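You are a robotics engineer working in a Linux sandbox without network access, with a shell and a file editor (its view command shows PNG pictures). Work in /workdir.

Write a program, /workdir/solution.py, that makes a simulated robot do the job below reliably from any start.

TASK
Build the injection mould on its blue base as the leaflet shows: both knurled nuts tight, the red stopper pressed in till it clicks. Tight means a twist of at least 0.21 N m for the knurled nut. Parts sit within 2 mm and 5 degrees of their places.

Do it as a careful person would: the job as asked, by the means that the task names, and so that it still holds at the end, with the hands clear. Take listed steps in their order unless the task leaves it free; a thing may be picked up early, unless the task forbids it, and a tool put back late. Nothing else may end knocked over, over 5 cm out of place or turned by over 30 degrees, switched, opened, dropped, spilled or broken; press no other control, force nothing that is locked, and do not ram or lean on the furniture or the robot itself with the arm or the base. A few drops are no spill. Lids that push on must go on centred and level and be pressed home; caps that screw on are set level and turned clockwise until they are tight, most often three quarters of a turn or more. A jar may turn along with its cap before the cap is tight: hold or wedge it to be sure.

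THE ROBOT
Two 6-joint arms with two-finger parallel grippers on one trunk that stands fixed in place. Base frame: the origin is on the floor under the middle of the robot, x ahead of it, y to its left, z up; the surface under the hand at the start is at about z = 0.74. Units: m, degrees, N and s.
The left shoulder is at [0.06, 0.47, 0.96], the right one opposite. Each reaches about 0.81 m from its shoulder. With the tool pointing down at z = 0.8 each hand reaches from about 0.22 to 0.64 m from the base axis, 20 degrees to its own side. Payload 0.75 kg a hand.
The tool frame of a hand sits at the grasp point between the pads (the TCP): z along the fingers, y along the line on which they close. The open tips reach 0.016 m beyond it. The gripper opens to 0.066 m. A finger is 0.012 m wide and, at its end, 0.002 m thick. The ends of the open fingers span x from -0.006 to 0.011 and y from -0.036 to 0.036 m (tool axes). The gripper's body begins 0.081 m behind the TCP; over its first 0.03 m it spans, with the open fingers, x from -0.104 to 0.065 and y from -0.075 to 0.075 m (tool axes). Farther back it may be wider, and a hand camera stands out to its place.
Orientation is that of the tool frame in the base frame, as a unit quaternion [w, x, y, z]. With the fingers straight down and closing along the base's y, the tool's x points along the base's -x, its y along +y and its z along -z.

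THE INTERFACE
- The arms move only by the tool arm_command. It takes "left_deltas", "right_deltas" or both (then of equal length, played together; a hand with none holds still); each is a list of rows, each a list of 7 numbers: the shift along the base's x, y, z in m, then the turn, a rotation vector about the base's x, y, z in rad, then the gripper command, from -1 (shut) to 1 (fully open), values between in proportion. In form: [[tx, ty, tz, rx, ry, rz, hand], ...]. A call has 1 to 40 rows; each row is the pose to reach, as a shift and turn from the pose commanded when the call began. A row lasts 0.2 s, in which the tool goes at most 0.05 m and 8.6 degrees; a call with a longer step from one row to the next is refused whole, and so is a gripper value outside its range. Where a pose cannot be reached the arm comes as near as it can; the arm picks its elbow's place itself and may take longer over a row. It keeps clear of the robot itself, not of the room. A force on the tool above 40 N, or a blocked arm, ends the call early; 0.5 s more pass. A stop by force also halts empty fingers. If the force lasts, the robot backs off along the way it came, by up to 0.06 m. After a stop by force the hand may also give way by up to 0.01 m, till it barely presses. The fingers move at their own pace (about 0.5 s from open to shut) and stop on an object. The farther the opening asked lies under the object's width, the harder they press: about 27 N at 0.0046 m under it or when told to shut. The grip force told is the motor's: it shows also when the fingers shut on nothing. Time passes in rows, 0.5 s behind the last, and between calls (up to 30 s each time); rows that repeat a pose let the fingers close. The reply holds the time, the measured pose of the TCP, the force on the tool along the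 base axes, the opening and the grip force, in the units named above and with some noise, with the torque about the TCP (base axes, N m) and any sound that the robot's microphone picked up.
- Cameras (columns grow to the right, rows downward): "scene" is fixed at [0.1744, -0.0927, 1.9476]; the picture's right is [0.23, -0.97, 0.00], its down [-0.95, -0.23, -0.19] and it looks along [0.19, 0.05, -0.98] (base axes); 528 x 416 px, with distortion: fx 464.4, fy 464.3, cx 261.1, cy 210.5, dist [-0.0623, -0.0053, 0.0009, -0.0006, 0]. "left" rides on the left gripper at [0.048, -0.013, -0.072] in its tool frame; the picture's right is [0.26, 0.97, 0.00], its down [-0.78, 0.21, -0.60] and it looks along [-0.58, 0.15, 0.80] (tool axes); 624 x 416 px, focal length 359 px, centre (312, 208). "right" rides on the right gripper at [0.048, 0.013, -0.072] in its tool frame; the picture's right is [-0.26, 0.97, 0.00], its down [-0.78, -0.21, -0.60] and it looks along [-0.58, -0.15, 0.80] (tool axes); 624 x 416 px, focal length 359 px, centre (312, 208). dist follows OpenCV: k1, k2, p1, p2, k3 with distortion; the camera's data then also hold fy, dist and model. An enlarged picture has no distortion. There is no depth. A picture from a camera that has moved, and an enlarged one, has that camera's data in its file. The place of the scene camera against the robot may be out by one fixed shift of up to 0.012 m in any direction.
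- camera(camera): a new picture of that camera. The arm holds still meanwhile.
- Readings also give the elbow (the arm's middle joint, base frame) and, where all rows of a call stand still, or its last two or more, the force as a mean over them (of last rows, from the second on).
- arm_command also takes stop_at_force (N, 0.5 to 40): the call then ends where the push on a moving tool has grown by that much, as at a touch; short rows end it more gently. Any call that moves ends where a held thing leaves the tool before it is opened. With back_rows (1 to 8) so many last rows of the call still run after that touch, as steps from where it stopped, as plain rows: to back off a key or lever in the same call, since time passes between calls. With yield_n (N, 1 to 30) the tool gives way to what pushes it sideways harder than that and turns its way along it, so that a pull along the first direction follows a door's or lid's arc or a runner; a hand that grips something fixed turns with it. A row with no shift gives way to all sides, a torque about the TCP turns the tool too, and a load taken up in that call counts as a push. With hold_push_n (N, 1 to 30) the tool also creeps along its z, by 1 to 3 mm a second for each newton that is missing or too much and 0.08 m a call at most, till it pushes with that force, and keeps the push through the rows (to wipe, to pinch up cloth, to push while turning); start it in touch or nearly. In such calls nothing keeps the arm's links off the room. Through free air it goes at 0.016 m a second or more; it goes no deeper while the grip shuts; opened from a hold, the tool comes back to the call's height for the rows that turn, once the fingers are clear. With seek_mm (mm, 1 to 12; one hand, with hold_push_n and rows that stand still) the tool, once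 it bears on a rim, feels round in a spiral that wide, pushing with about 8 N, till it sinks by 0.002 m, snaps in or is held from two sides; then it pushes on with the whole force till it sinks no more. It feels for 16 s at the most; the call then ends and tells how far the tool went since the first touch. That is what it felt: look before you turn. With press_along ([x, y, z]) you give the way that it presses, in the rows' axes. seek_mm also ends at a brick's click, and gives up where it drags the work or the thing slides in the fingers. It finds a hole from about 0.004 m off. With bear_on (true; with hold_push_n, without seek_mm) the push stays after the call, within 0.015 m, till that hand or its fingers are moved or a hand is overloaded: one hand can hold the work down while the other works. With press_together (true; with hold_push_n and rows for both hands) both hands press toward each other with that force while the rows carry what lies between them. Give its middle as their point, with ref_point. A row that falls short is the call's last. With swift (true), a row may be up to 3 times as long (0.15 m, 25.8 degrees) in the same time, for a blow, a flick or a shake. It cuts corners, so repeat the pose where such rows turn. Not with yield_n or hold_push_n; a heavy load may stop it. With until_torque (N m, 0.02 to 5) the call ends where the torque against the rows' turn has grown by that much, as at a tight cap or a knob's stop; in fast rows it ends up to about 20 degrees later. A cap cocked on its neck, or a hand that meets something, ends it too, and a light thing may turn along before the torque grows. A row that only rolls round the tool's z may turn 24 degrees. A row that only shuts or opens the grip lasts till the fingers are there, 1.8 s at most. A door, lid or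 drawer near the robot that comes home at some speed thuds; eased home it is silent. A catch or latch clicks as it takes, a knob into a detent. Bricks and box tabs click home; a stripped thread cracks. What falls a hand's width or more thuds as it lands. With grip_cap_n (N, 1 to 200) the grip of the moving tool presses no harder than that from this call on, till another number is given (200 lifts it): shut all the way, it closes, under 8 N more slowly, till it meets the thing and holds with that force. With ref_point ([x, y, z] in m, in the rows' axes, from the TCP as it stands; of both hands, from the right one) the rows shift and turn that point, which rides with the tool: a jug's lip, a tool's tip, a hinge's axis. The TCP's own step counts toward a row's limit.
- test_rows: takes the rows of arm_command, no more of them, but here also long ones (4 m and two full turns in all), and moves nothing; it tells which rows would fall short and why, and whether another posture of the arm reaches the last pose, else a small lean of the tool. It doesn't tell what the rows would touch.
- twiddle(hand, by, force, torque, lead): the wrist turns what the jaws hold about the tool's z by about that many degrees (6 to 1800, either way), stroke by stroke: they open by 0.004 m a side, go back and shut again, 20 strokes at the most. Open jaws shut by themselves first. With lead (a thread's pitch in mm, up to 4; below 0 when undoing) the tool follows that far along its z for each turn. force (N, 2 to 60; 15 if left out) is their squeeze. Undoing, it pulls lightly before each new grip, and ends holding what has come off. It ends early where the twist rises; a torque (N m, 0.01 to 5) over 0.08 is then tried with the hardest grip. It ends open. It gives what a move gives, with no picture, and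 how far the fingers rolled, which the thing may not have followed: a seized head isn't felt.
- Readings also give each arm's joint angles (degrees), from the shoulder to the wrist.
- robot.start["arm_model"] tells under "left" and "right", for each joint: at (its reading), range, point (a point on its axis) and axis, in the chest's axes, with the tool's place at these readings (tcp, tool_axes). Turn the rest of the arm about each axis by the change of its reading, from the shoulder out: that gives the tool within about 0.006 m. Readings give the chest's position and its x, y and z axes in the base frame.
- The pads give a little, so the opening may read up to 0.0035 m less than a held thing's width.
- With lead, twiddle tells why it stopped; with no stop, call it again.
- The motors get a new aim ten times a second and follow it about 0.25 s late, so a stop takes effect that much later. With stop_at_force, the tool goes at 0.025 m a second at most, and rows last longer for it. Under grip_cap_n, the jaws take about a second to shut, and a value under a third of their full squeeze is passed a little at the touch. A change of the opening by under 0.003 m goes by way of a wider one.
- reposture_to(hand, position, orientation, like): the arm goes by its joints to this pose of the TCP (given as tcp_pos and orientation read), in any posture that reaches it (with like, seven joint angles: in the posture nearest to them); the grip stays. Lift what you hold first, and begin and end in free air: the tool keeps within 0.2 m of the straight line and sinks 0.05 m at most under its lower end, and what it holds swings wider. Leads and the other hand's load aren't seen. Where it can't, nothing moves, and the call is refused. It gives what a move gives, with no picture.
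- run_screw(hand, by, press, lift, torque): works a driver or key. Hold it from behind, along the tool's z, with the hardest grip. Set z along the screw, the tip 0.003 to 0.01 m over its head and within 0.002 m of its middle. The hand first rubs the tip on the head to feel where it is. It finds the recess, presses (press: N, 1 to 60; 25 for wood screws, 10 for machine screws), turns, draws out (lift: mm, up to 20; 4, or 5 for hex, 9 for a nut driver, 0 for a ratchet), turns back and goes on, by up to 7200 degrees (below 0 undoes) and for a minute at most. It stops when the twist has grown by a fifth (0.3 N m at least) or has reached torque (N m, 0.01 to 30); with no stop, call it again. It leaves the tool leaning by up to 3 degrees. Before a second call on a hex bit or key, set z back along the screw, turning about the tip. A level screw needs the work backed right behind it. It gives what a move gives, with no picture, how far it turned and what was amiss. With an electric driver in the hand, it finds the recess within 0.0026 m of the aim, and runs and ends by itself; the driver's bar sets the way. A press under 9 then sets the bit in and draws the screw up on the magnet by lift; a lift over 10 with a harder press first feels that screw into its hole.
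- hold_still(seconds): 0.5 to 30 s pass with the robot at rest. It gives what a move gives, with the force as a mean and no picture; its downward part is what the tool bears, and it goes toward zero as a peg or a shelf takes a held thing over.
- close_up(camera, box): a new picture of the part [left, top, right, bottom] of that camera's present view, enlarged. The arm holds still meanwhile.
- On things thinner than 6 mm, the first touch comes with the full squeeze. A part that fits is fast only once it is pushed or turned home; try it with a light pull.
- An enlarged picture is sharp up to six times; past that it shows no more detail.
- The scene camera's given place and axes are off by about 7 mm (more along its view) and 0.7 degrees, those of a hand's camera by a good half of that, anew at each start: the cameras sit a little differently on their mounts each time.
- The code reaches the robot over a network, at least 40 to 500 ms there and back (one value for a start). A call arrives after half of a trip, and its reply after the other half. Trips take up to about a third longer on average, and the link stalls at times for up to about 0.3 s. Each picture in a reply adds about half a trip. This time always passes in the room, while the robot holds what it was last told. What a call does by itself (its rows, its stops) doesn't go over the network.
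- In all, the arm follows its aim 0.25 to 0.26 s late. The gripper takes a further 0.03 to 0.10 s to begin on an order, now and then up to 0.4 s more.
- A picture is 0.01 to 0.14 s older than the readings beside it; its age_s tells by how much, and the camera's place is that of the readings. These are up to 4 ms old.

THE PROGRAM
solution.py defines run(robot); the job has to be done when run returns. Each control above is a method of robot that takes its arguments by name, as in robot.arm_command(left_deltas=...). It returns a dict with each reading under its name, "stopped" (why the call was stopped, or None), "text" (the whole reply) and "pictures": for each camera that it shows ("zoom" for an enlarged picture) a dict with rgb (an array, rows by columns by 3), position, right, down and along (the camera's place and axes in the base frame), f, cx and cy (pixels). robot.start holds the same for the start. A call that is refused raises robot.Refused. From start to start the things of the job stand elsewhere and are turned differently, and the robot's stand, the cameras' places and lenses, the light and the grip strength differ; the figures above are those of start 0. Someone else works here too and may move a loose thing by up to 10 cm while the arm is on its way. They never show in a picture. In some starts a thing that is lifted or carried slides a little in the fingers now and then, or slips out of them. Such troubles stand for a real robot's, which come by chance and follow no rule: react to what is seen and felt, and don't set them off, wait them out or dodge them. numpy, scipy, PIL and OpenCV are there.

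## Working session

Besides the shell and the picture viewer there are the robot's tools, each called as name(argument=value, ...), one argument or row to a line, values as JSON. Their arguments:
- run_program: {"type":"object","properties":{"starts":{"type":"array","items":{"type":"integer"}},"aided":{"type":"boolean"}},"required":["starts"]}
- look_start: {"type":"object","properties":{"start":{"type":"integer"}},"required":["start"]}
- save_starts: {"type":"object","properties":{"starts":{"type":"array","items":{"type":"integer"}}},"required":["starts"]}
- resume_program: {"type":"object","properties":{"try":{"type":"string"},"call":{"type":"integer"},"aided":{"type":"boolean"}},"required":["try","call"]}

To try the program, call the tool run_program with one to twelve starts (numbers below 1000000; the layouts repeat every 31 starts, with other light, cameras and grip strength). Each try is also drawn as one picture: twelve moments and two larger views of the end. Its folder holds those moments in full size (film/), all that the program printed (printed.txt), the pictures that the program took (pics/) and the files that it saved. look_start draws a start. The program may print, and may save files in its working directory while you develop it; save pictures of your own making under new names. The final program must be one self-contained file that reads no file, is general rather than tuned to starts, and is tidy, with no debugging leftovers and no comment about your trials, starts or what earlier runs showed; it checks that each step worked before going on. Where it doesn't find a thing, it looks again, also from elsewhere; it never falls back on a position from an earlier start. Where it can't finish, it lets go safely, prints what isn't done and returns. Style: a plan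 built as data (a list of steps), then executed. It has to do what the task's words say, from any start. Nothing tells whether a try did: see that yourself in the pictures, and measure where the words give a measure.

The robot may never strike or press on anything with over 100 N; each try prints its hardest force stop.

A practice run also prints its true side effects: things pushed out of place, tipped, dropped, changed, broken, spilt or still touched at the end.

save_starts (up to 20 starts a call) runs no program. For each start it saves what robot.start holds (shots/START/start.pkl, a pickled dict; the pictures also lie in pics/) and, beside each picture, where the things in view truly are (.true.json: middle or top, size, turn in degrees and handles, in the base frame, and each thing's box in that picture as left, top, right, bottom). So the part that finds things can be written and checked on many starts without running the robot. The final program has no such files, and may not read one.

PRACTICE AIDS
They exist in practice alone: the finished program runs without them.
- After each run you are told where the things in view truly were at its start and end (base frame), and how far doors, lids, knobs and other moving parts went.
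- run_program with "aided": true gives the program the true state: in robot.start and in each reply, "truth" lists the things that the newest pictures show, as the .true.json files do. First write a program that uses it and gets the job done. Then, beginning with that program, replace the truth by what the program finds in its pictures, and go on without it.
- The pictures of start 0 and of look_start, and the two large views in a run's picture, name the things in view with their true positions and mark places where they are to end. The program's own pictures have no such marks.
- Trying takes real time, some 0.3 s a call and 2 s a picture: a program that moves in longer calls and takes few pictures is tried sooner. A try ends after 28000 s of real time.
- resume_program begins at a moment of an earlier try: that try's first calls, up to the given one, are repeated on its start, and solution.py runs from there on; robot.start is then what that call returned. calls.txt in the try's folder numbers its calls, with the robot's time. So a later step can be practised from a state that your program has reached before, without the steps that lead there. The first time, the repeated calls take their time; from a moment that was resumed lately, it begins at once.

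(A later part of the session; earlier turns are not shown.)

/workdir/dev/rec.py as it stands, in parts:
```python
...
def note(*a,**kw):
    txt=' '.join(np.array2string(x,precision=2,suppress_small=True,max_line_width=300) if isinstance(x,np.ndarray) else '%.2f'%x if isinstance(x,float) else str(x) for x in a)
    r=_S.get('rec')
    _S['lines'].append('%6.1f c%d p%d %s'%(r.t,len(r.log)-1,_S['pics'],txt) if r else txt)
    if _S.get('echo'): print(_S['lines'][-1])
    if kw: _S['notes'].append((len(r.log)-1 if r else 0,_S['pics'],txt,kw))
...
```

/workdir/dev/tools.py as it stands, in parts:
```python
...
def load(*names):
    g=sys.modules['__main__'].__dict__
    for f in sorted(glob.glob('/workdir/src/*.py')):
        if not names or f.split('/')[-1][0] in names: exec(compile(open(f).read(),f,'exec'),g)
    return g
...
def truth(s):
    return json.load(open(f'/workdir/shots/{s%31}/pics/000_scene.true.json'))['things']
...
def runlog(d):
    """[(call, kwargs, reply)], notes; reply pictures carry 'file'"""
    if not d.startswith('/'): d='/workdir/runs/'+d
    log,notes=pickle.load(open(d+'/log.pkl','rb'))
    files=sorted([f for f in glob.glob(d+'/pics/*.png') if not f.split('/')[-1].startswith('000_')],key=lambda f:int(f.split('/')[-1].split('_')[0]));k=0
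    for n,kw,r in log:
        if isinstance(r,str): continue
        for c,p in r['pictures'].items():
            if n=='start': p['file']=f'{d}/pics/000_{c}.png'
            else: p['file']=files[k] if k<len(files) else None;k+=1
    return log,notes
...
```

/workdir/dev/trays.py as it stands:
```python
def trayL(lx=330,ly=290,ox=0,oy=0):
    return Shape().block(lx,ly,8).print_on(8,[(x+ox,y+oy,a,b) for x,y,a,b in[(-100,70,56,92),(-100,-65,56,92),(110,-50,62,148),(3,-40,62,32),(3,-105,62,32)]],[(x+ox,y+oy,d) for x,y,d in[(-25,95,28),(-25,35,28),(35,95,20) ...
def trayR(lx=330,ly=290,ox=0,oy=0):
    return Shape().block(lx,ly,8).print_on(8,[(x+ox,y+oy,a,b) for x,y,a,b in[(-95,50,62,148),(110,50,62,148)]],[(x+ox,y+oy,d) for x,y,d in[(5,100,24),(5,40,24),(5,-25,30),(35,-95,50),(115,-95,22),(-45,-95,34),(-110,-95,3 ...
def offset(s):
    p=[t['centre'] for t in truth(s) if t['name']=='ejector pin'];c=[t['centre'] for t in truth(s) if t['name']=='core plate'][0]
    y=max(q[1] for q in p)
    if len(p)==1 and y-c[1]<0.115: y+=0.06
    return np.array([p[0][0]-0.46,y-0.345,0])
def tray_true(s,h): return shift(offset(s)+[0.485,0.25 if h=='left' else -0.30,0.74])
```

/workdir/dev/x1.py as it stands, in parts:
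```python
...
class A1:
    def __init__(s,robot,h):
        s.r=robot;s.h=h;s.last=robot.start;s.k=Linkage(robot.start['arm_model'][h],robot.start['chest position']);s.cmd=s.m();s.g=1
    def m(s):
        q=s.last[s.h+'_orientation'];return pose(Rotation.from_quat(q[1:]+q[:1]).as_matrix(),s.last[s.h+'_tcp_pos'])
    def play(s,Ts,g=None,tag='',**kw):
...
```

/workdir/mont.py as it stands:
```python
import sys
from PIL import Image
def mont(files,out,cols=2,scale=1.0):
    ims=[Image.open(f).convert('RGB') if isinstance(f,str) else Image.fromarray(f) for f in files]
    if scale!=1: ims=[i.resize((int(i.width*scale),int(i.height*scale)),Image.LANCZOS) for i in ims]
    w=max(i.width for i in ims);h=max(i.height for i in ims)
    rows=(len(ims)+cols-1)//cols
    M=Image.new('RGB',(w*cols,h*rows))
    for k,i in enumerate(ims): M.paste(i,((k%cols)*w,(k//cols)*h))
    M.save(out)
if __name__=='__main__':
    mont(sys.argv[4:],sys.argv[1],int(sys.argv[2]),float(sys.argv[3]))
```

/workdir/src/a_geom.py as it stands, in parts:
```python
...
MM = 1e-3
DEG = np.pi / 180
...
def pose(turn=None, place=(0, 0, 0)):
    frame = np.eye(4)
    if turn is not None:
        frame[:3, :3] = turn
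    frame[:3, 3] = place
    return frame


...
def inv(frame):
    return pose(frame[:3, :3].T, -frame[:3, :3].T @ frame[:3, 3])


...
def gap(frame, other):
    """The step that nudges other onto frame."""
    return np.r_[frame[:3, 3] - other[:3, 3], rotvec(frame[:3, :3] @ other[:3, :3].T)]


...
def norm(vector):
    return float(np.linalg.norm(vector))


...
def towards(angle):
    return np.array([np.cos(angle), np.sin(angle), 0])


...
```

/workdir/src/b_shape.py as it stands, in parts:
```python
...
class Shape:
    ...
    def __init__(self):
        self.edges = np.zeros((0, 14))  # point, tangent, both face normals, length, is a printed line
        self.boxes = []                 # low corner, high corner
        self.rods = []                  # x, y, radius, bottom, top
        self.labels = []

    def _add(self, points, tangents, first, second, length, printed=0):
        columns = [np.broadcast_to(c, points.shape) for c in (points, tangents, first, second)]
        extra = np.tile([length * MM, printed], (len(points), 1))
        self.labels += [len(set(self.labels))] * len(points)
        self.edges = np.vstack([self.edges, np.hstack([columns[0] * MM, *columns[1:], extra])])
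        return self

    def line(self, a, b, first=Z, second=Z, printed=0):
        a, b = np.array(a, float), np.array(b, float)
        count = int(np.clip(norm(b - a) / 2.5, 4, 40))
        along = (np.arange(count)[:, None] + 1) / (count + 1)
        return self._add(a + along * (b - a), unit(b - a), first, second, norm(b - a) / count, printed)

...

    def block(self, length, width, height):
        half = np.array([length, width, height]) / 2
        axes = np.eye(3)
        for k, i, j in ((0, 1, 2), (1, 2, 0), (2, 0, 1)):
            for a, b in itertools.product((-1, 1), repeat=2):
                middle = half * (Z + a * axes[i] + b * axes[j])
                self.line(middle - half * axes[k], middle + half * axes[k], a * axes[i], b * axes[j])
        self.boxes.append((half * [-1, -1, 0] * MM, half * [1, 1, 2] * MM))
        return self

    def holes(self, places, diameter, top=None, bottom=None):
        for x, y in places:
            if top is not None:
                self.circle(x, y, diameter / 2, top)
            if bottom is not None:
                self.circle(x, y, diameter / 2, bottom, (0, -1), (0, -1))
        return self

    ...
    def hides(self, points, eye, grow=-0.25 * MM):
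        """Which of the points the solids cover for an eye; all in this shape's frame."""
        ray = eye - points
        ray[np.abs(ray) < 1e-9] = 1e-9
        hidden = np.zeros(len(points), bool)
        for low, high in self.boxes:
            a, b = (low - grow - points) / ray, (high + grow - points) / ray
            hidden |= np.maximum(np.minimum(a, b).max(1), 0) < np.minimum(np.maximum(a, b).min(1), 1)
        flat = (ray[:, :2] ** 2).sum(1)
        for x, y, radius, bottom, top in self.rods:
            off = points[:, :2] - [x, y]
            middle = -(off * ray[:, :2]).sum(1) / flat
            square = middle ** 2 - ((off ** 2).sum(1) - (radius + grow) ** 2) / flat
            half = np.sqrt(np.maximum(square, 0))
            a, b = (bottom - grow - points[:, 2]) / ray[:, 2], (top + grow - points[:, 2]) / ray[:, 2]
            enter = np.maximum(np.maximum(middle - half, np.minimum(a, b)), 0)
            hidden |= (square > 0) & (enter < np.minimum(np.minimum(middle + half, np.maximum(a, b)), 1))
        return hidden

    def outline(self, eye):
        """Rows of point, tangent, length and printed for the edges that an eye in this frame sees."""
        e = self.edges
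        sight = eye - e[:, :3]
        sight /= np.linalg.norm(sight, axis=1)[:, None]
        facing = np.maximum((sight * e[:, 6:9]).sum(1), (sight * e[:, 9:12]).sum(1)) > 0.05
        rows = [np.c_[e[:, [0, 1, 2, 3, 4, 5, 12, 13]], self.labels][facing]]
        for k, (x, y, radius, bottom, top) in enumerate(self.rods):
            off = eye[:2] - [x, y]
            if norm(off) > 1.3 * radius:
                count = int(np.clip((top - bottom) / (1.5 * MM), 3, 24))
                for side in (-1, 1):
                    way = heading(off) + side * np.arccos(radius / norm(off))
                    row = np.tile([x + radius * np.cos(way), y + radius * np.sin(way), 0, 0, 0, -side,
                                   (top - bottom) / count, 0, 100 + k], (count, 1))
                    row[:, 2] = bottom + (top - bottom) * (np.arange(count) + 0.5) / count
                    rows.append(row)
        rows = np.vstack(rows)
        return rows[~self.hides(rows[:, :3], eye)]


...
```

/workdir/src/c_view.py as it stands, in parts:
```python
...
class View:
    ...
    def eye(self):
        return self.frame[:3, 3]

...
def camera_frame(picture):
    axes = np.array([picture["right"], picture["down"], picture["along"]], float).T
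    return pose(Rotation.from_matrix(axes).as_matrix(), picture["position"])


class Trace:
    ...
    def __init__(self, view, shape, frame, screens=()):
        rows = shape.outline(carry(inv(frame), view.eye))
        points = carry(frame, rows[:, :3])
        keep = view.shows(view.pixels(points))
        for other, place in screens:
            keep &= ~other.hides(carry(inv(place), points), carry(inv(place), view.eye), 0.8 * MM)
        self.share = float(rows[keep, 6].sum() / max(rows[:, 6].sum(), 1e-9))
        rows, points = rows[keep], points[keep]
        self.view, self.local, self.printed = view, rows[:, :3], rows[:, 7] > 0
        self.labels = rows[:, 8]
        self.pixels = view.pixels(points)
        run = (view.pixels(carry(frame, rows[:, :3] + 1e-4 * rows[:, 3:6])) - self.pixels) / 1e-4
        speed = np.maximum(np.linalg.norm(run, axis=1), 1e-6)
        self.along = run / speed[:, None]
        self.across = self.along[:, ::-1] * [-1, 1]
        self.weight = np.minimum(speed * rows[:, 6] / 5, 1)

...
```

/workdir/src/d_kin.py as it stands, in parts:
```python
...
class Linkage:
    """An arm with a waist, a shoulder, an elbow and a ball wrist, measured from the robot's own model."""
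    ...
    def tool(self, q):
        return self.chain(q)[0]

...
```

View /tmp/m.png

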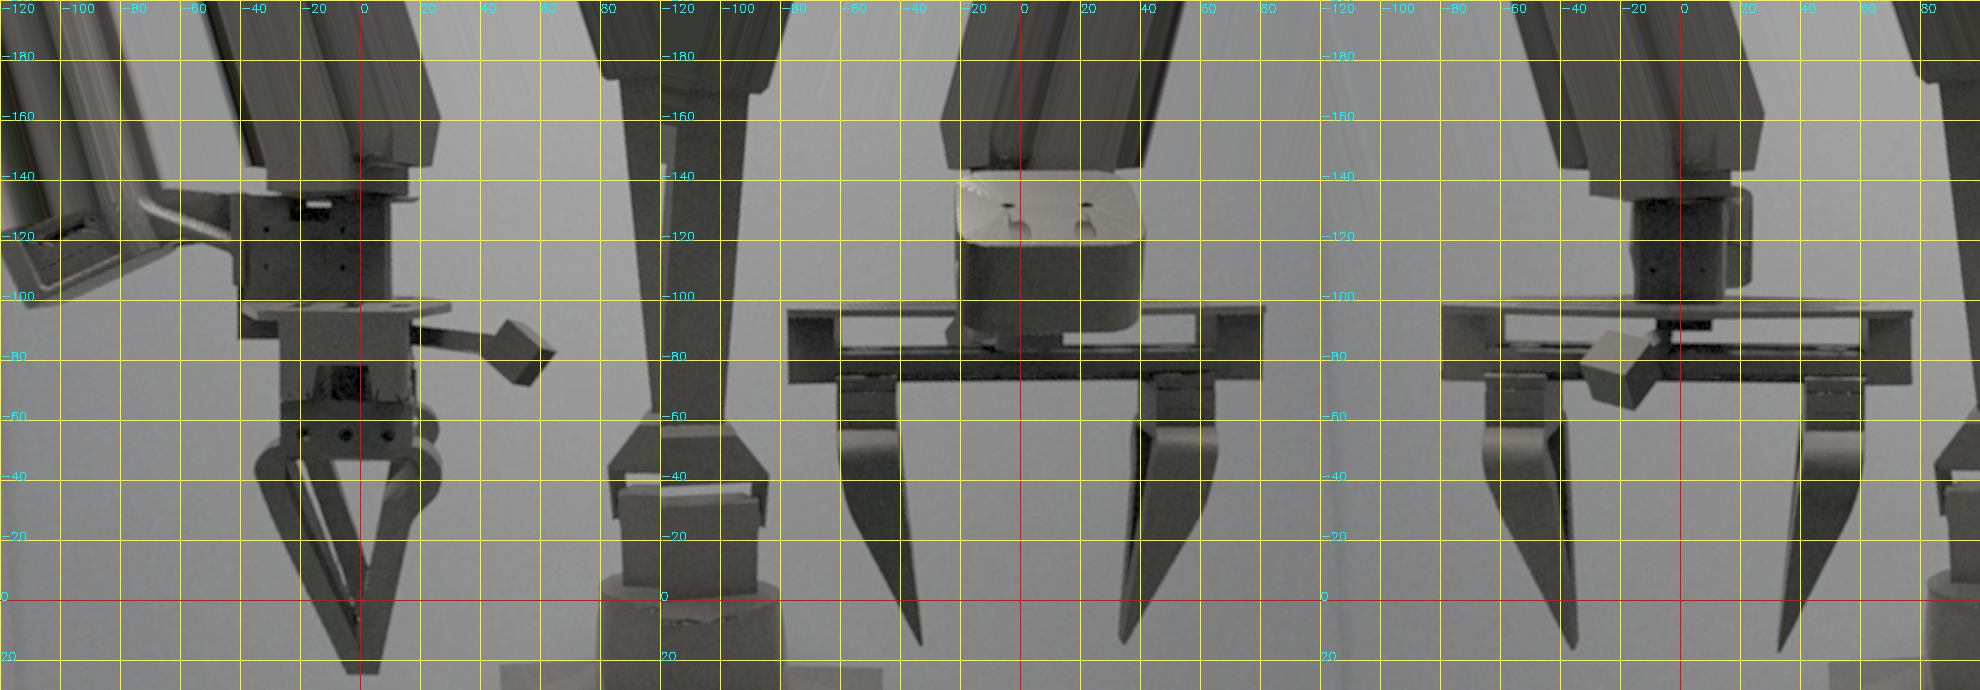

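```bash
cd /workdir
F=""; for s in 1 2 3 4 5 6 7 8 9 10; do L=($(ls runs/010_start$s/pics/*.png | grep -v 000_)); F="$F ${L[1]} ${L[9]}"; done; python3 mont.py /tmp/m.png 4 0.75 $F
```

```text
(no output)
```

View /tmp/m.png

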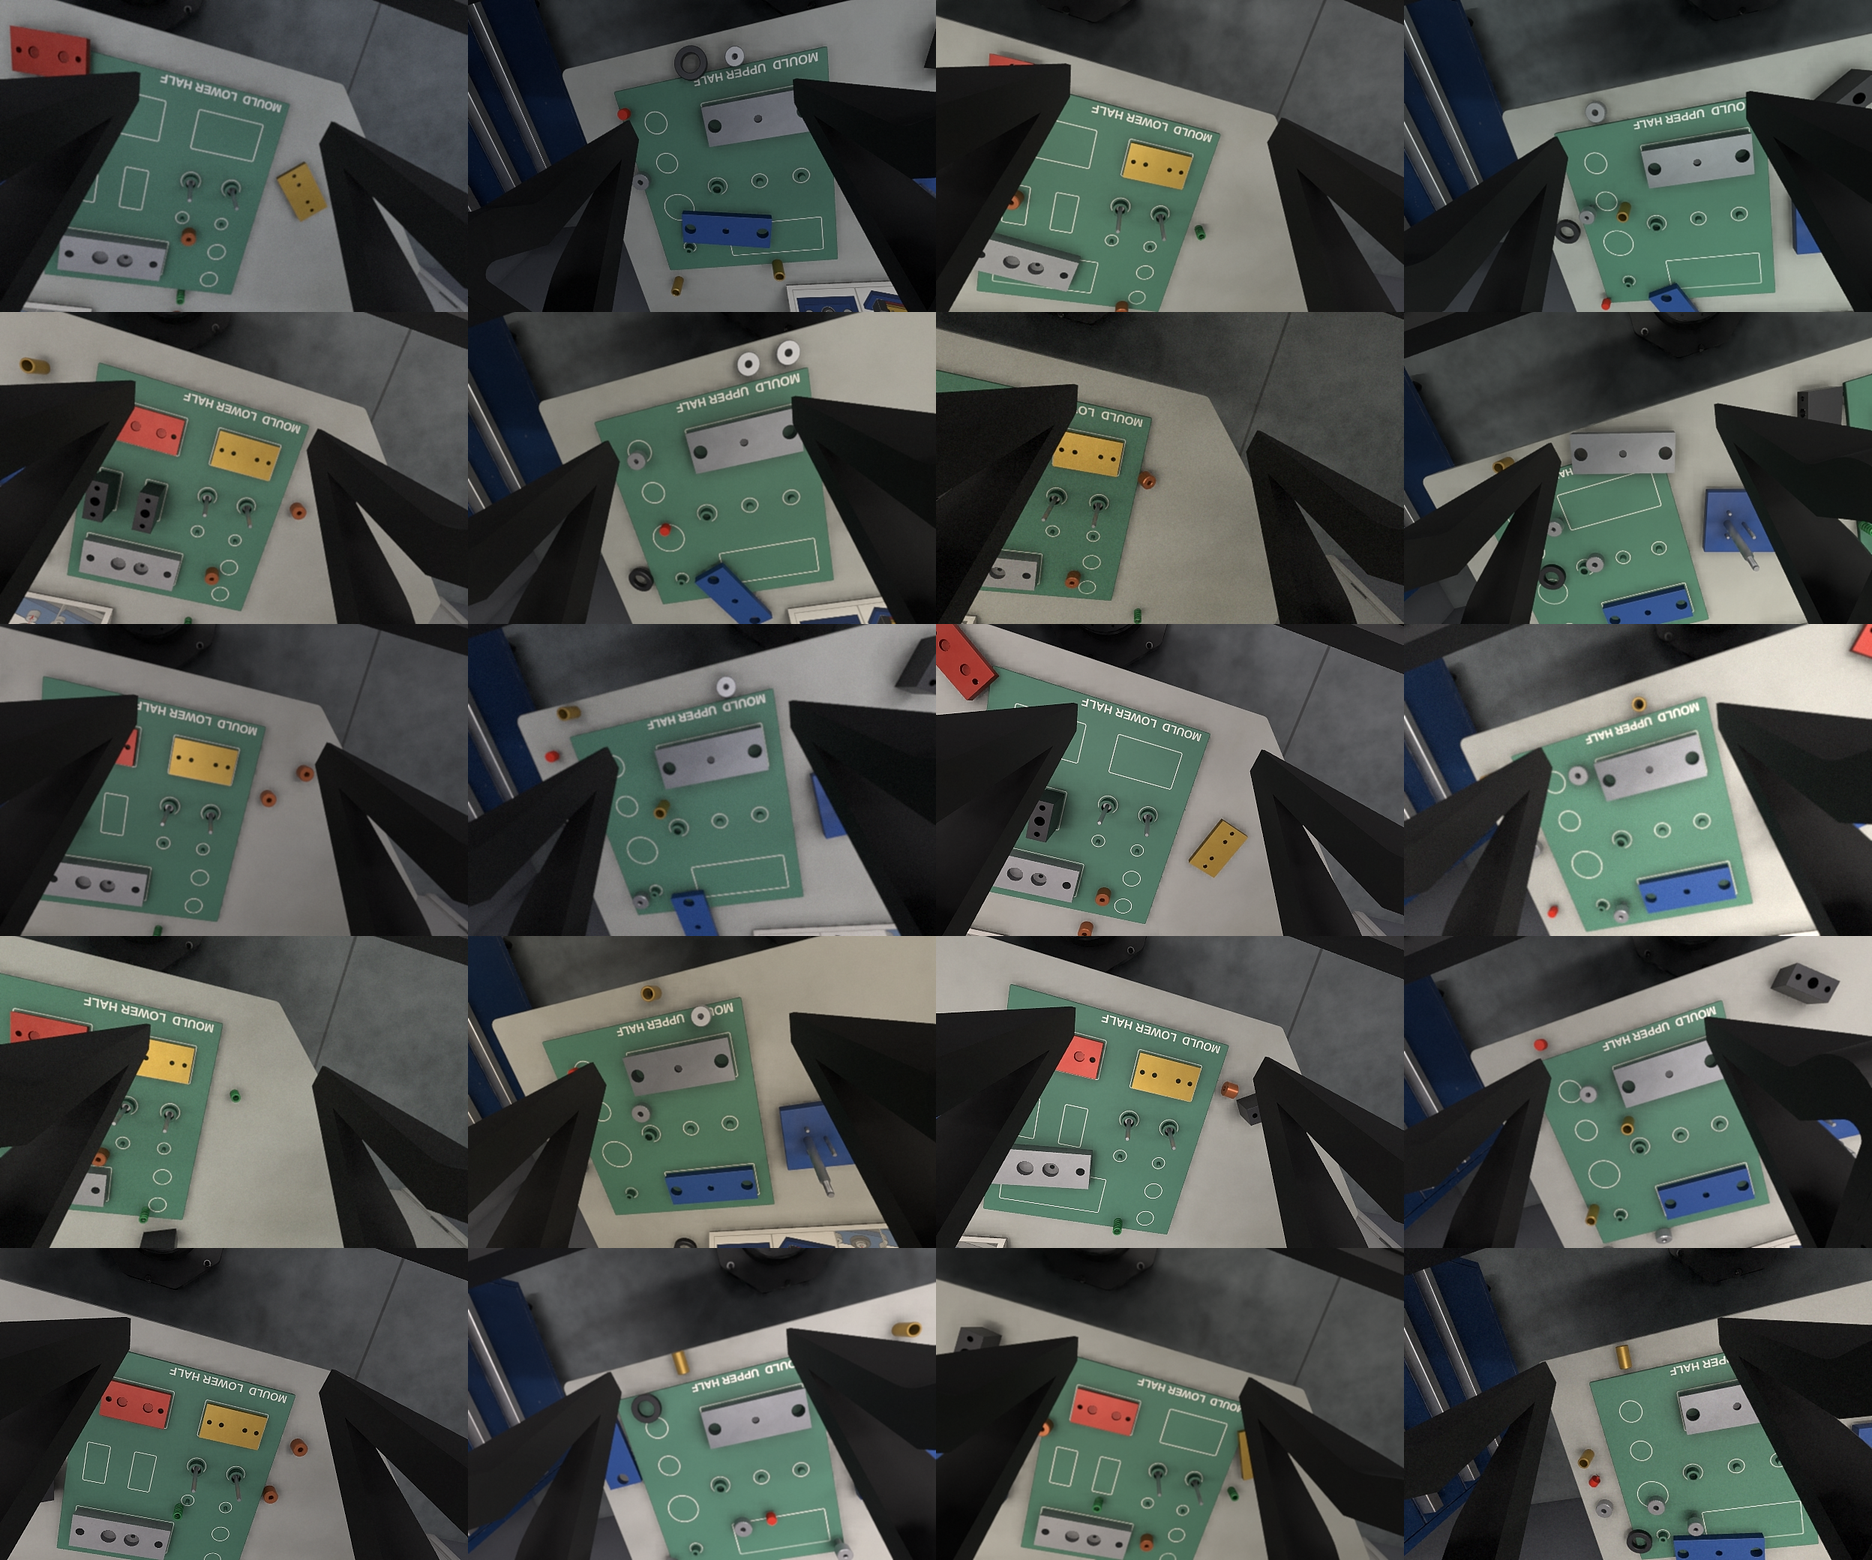

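```bash
cd /workdir
cat > /tmp/a.py <<'E'
import sys;sys.path.insert(0,'dev')
from tools import *
load()
S=np.array([[.06,.47,.96],[.06,-.47,.96]])
for s in range(31):
    out=[]
    T=truth(s)
    for t in T[1:]:
        c=np.array(t['centre']);n=t['name']
        box='plate' in n or 'spacer' in n
        def need(yaws):
            best=99
            for sh in S:
                for y in yaws:
                    for l in range(0,90,2):
                        w=c+0.2157*(Z*np.cos(l*DEG)-np.sin(l*DEG)*towards(y))
                        if norm(w-sh)<0.597: best=min(best,l);break
            return best
        y=t['yaw']*DEG
        a=need([y,y+np.pi]+([y+np.pi/2,y-np.pi/2] if 'spacer' in n else []) if box else np.arange(24)*15*DEG)
        if a>24 or t['tilt']>25: out.append('%s d%.2f lean%d tilt%d'%(n,min(norm((c-sh)[:2]) for sh in S),a,t['tilt']))
    print(s,T[0]['centre'][:2],T[0]['yaw'],'|',' ; '.join(out))
E
python3 /tmp/a.py
```

```text
0 [0.519, -0.026] -92.0 | guide bush d0.43 lean0 tilt90
1 [0.518, -0.015] -84.0 | 
2 [0.566, -0.035] -90.0 | core plate d0.64 lean99 tilt0 ; top plate d0.69 lean28 tilt4 ; return spring d0.69 lean28 tilt0
3 [0.514, -0.025] -90.0 | return spring d0.70 lean28 tilt0
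4 [0.538, -0.133] -106.0 | core plate d0.69 lean99 tilt0 ; core insert d0.43 lean0 tilt28 ; guide bush d0.34 lean0 tilt90 ; spacer block d0.55 lean0 tilt90 ; return spring d0.70 lean30 tilt0
5 [0.484, -0.08] -85.0 | 
6 [0.501, -0.068] -76.0 | 
7 [0.526, -0.138] -90.0 | core plate d0.65 lean30 tilt0
8 [0.511, -0.036] -92.0 | return spring d0.69 lean28 tilt0 ; core insert d0.33 lean0 tilt90
9 [0.547, -0.04] -86.0 | core plate d0.64 lean99 tilt0 ; return spring d0.69 lean26 tilt0 ; spacer block d0.65 lean22 tilt61 ; guide bush d0.31 lean0 tilt90
10 [0.561, 0.035] -94.0 | core plate d0.62 lean30 tilt0 ; top plate d0.66 lean99 tilt0 ; guide bush d0.32 lean0 tilt90
11 [0.521, -0.013] -87.0 | guide bush d0.62 lean8 tilt90
12 [0.5, -0.007] -93.0 | core insert d0.32 lean0 tilt31
13 [0.519, -0.031] -86.0 | return spring d0.47 lean0 tilt90 ; core insert d0.58 lean0 tilt90
14 [0.507, 0.059] -93.0 | 
15 [0.435, 0.015] -101.0 | return spring d0.46 lean0 tilt90
16 [0.551, 0.035] -89.0 | top plate d0.69 lean99 tilt6 ; return spring d0.69 lean26 tilt0 ; core insert d0.69 lean28 tilt0 ; spacer block d0.52 lean0 tilt90 ; core insert d0.70 lean28 tilt0 ; guide bush d0.73 lean40 tilt0
17 [0.438, -0.136] -90.0 | 
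18 [0.552, 0.025] -94.0 | core plate d0.62 lean30 tilt0 ; top plate d0.69 lean34 tilt5 ; core insert d0.51 lean0 tilt90
19 [0.55, -0.066] -92.0 | core plate d0.67 lean99 tilt0 ; top plate d0.65 lean99 tilt9 ; core insert d0.72 lean36 tilt0
20 [0.568, -0.082] -87.0 | core plate d0.67 lean99 tilt0 ; core insert d0.70 lean30 tilt0
21 [0.461, 0.006] -87.0 | core insert d0.57 lean0 tilt90
22 [0.487, -0.028] -94.0 | 
23 [0.443, -0.082] -96.0 | return spring d0.33 lean0 tilt90 ; guide bush d0.58 lean0 tilt90
24 [0.508, 0.088] -82.0 | guide bush d0.51 lean0 tilt90
25 [0.486, -0.057] -91.0 | spacer block d0.69 lean26 tilt0
26 [0.547, 0.014] -105.0 | core plate d0.62 lean30 tilt0 ; top plate d0.64 lean99 tilt0
27 [0.523, 0.015] -87.0 | core plate d0.62 lean30 tilt0 ; top plate d0.65 lean99 tilt13 ; return spring d0.70 lean32 tilt0
28 [0.566, 0.091] -83.0 | top plate d0.68 lean28 tilt0 ; return spring d0.43 lean0 tilt90
29 [0.494, 0.067] -77.0 | 
30 [0.565, 0.023] -90.0 | core plate d0.62 lean30 tilt0 ; return spring d0.37 lean0 tilt90
```

```bash
cd /workdir && cat > /tmp/a.py <<'E'
import sys;sys.path.insert(0,'dev')
from tools import *
load();exec(open('dev/trays.py').read())
S=np.array([[.06,.47,.96],[.06,-.47,.96]])
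for s in range(31):
    for t in truth(s)[1:]:
        c=np.array(t['centre']);n=t['name']
        if 'plate' not in n: continue
        y=t['yaw']*DEG;u,v=towards(y),towards(y+np.pi/2)
        def d(b,lm,off=0): return min((norm(c+o*u+0.2157*(np.cos(b*DEG)*(Z*np.cos(l*DEG)-np.sin(l*DEG)*u)+sg*np.sin(b*DEG)*v)-sh),l) for l in range(-lm,lm+1,5) for sg in(-1,1) for sh in S for o in(-off,off))
        if d(0,25)[0]>0.59: print(s,n,(c-offset(s)).round(3),t['yaw'],t['tilt'],*['b%d %.3f/%d'%(b,*d(b,45)) for b in(0,3,6,9)],'off50 %.3f'%d(0,45,.05)[0])
E
python3 /tmp/a.py
```

```text
2 core plate [0.574 0.171 0.756] -98.0 0 b0 0.606/45 b3 0.595/45 b6 0.584/45 b9 0.573/45 off50 0.602
2 top plate [ 0.685 -0.314  0.751] -159.0 4 b0 0.545/-45 b3 0.543/-45 b6 0.542/-45 b9 0.542/-45 off50 0.496
4 core plate [0.595 0.2   0.756] -90.0 0 b0 0.626/45 b3 0.616/45 b6 0.606/45 b9 0.596/45 off50 0.611
7 core plate [0.595 0.2   0.756] -90.0 0 b0 0.580/45 b3 0.570/45 b6 0.559/45 b9 0.550/45 off50 0.563
9 core plate [0.595 0.2   0.756] -90.0 0 b0 0.599/45 b3 0.588/45 b6 0.577/45 b9 0.567/45 off50 0.591
10 core plate [0.595 0.2   0.756] -90.0 0 b0 0.591/45 b3 0.580/45 b6 0.569/45 b9 0.558/45 off50 0.587
10 top plate [ 0.637 -0.31   0.754] 85.0 0 b0 0.619/45 b3 0.608/45 b6 0.597/45 b9 0.586/45 off50 0.612
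16 top plate [ 0.675 -0.329  0.752] 118.0 6 b0 0.678/-35 b3 0.667/-35 b6 0.655/-35 b9 0.644/-35 off50 0.677
18 core plate [0.595 0.2   0.756] -90.0 0 b0 0.591/45 b3 0.580/45 b6 0.569/45 b9 0.558/45 off50 0.587
18 top plate [ 0.673 -0.32   0.752] -16.0 5 b0 0.573/45 b3 0.566/45 b6 0.559/45 b9 0.553/45 off50 0.537
19 core plate [0.595 0.2   0.756] -90.0 0 b0 0.611/45 b3 0.600/45 b6 0.589/45 b9 0.579/45 off50 0.599
19 top plate [ 0.662 -0.406  0.752] -99.0 9 b0 0.642/-30 b3 0.631/-30 b6 0.620/-30 b9 0.609/-30 off50 0.642
20 core plate [0.595 0.2   0.756] -90.0 0 b0 0.611/45 b3 0.600/45 b6 0.589/45 b9 0.579/45 off50 0.599
20 top plate [ 0.595 -0.25   0.754] -90.0 0 b0 0.587/-40 b3 0.576/-40 b6 0.565/-40 b9 0.554/-40 off50 0.585
26 core plate [0.595 0.2   0.756] -90.0 0 b0 0.591/45 b3 0.580/45 b6 0.569/45 b9 0.558/45 off50 0.587
26 top plate [ 0.595 -0.25   0.754] -90.0 0 b0 0.599/-45 b3 0.588/-45 b6 0.577/-45 b9 0.567/-45 off50 0.591
27 core plate [0.595 0.2   0.756] -90.0 0 b0 0.591/45 b3 0.580/45 b6 0.569/45 b9 0.558/45 off50 0.587
27 top plate [ 0.655 -0.416  0.753] 94.0 13 b0 0.651/15 b3 0.639/15 b6 0.628/15 b9 0.617/15 off50 0.651
28 core plate [0.595 0.2   0.756] -90.0 0 b0 0.587/40 b3 0.576/40 b6 0.565/40 b9 0.554/40 off50 0.585
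28 top plate [ 0.628 -0.297  0.754] 172.0 0 b0 0.555/-45 b3 0.548/-45 b6 0.541/-45 b9 0.535/-45 off50 0.518
30 core plate [0.595 0.2   0.756] -90.0 0 b0 0.591/45 b3 0.580/45 b6 0.569/45 b9 0.558/45 off50 0.587
```

```bash
cd /workdir
python3 - <<'E'
import re
s=open('src/b_shape.py').read()
s=s.replace("        self.labels = []\n","").replace("        self.labels += [len(set(self.labels))] * len(points)\n","")
s=s.replace("rows = [np.c_[e[:, [0, 1, 2, 3, 4, 5, 12, 13]], self.labels][facing]]","rows = [e[facing][:, [0, 1, 2, 3, 4, 5, 12, 13]]]")
s=s.replace("for k, (x, y, radius, bottom, top) in enumerate(self.rods):","for x, y, radius, bottom, top in self.rods:").replace(", 0, 100 + k]",", 0]")
a=s.index("    def block(");b=s.index("    def holes(")
s=s[:a]+'''    def block(self, length, width, height, at=(0, 0, 0)):
        half = np.array([length, width, height]) / 2
        centre, axes = at + half * Z, np.eye(3)
        for k, i, j in ((0, 1, 2), (1, 2, 0), (2, 0, 1)):
            for a, b in itertools.product((-1, 1), repeat=2):
                middle = centre + half * (a * axes[i] + b * axes[j])
                self.line(middle - half * axes[k], middle + half * axes[k], a * axes[i], b * axes[j])
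        self.boxes.append(((centre - half) * MM, (centre + half) * MM))
        return self

'''+s[b:]
open('src/b_shape.py','w').write(s)
s=open('src/c_view.py').read()
s=s.replace("        self.labels = rows[:, 8]\n","")
open('src/c_view.py','w').write(s)
E
cat > /tmp/a.py <<'E'
import sys;sys.path.insert(0,'dev')
from tools import *
load()
for s in (0,1,2,3,4):
    log,_=runlog(f'010_start{s}');st=log[0][2]
    for h in('left','right'):
        k=Linkage(st['arm_model'][h],st['chest position']);M=[];E=[]
        for i,(n,kw,r) in enumerate(log):
            if n=='camera' and kw['camera']==h or n=='start':
                p=log[i-1][2] if i else r;q=p[h+'_orientation'];T=pose(Rotation.from_quat(q[1:]+q[:1]).as_matrix(),p[h+'_tcp_pos'])
                M.append(inv(T)@camera_frame(r['pictures'][h]))
                j=np.delete(p[h+'_joint angles'],2)*DEG*[k.side,1,1,k.side,1,k.side];E.append(gap(k.tool(j),T))
        d=np.array([gap(m,M[0]) for m in M]);u=np.repeat([MM,DEG],3)
        print(s,h,M[0][:3,3]/MM,(d.mean(0)/u),(d.std(0)/u),np.std(E,0)/u,k.upper,k.fore,k.hand,k.crook/DEG)
print(log[5][2]['pictures']);print(log[4][2]['text'])
E
python3 /tmp/a.py | cut -c1-700
```

```text
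0 left [ 49.306 -12.067 -71.267] [-0.402 -0.355 -0.042 -0.033 -0.032  0.007] [0.275 0.477 0.141 0.037 0.045 0.034] [0.3   0.211 0.126 0.05  0.051 0.056] 0.3058207645010392 0.30001883274221297 0.1997517959869195 11.235945459645114
0 right [ 48.465  13.012 -72.899] [ 0.05  -0.174 -0.129  0.039  0.06   0.008] [0.169 0.226 0.137 0.046 0.055 0.031] [0.177 0.206 0.247 0.056 0.069 0.052] 0.30582839959689806 0.300047679544435 0.19974336034021253 11.227283375657048
1 left [ 49.21  -12.502 -71.649] [-0.532 -0.136  0.014 -0.063 -0.027  0.096] [0.342 0.344 0.251 0.054 0.064 0.061] [0.193 0.197 0.267 0.068 0.08  0.078] 0.30585259521540753 0.29997563234369556 0.19974586353664497 11.232138956830333
1 right [ 48.335  12.87  -72.268] [-0.022 -0.143 -0.297 -0.059  0.025 -0.031] [0.124 0.162 0.221 0.036 0.053 0.054] [0.204 0.18  0.262 0.045 0.079 0.079] 0.3058576956690808 0.299935959831428 0.1997383037877314 11.230057188126334
2 left [ 48.95  -12.207 -71.251] [-0.132 -0.14  -0.013  0.036 -0.044 -0.004] [0.343 0.422 0.196 0.048 0.042 0.039] [0.094 0.244 0.306 0.082 0.082 0.042] 0.30589339646353925 0.2999714986461214 0.199757202623585 11.222636434177318
2 right [ 48.372  12.866 -73.016] [ 0.07   0.053 -0.001 -0.016  0.01  -0.008] [0.154 0.106 0.111 0.042 0.041 0.06 ] [0.241 0.221 0.246 0.064 0.038 0.048] 0.305811510574733 0.3000205659617354 0.19974068188528846 11.221722219864528
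3 left [ 47.462 -13.352 -71.708] [-0.147  0.24   0.14   0.052 -0.073 -0.006] [0.422 0.487 0.191 0.065 0.053 0.031] [0.179 0.228 0.284 0.083 0.053 0.056] 0.3058802543480045 0.29992567412610754 0.19975627649713537 11.232530066007971
3 right [ 48.398  12.613 -73.197] [-0.074  0.08  -0.035  0.038  0.036  0.002] [0.211 0.129 0.168 0.062 0.039 0.04 ] [0.194 0.243 0.238 0.076 0.044 0.061] 0.3058681742188946 0.2999913832095849 0.19974278460059555 11.223642002873122
4 left [ 47.904 -13.655 -71.616] [-0.16   0.429 -0.064  0.058 -0.039 -0.01 ] [0.452 0.475 0.173 0.043 0.092 0.026] [0.188 0.255 0.197 0.066 0.064 0.055] 0.3058775245094022 0.29997563234369556 0.1997577282610112 11.224877574455917
4 right [ 48.335  13.011 -72.654] [-0.101 -0.259 -0.325 -0.069  0.103 -0.02 ] [0.232 0.165 0.182 0.053 0.063 0.064] [0.202 0.231 0.309 0.079 0.06  0.07 ] 0.305846415705661 0.3000216492188522 0.19974428652654871 11.222818780661052
{}
taken
```

```bash
cd /workdir && cat > /tmp/a.py <<'E'
import sys;sys.path.insert(0,'dev')
from tools import *
log,_=runlog('010_start4')
print(log[4][2]['pictures']);print(log[5][2]['text'])
E
python3 /tmp/a.py; cat runs/010_start4/printed.txt | head; grep -h -i "stop\|short" runs/00[4789]*/printed.txt | sort | uniq -c | head
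```

```text
{'left': {'position': array([0.308, 0.44 , 1.119]), 'right': array([-0.251,  0.965,  0.072]), 'down': array([0.932, 0.221, 0.287]), 'along': array([ 0.261,  0.139, -0.955]), 'f': 359.1, 'cx': 312.0, 'cy': 208.0, 'age_s': 0.051, 'file': '/workdir/runs/010_start4/pics/005_left.png'}}
time_s: 8.1
left_tcp_pos: [0.3293, 0.2726, 1.0341]
left_orientation: [-0.176, -0.003, 0.984, -0.004]
left_ft_force: [-3.5, 2.1, -1.1]
left_moment: [0.01, -0.02, -0.05]
left_grip_width: 0.0661
left_grasp_force: 0.1
left_joint angles: [30.0, 6.4, 0.0, 89.4, 10.7, 101.6, 30.9]
left_elbow: [0.1401, 0.4241, 1.252]
right_tcp_pos: [0.2809, -0.4681, 1.0543]
right_orientation: [0.003, 0.002, 1.0, 0.003]
right_ft_force: [2.2, -0.3, 1.2]
right_moment: [-0.01, -0.03, -0.05]
right_grip_width: 0.0661
right_grasp_force: 0.1
right_joint angles: [0.2, -26.4, 0.0, 116.6, 0.3, 89.6, 0.4]
right_elbow: [-0.0199, -0.47, 1.2551]
left joints allow a turn about the tool's z of: [200.0, -140.0]
chest position: [0.0001, 0.0001, 0.9599]
chest axes: [[1.0, 0.0, 0.0], [0.0, 1.0, 0.0], [0.0, 0.0, 1.0]]
      1 0.9198007583618164 taken ['stopped', 'text', 'taken', 'truth', 'pictures']
      1 3.1 None ['stopped', 'text', 'time_s', 'chest position', 'chest axes', 'truth', 'pictures']
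      1 ['stopped', 'text', 'time_s', 'chest position', 'chest axes', 'truth', 'pictures']
      1 r t22.5 cmd [ 0.49  -0.087  0.768] err [  3.  -33.2  -4.8] [-2.2  3.4 -1. ] F [2.4, 1.3, -0.4] w 0.0 stopped in row 1 (right hand): the force on the tool passed its limit at 40 N (the readings are from after the stop); the commanded pose is now the measured one  1.8s
      1 right hand would fall short: row 4, 5, 6, 7 (row 4: the arm is stretched; short by 0.012 m and 0.0 degrees; no clear posture reaches the last pose from here; it does with the tool turned by [21.0, -21.0, 0.0] degrees about the base axes)
```

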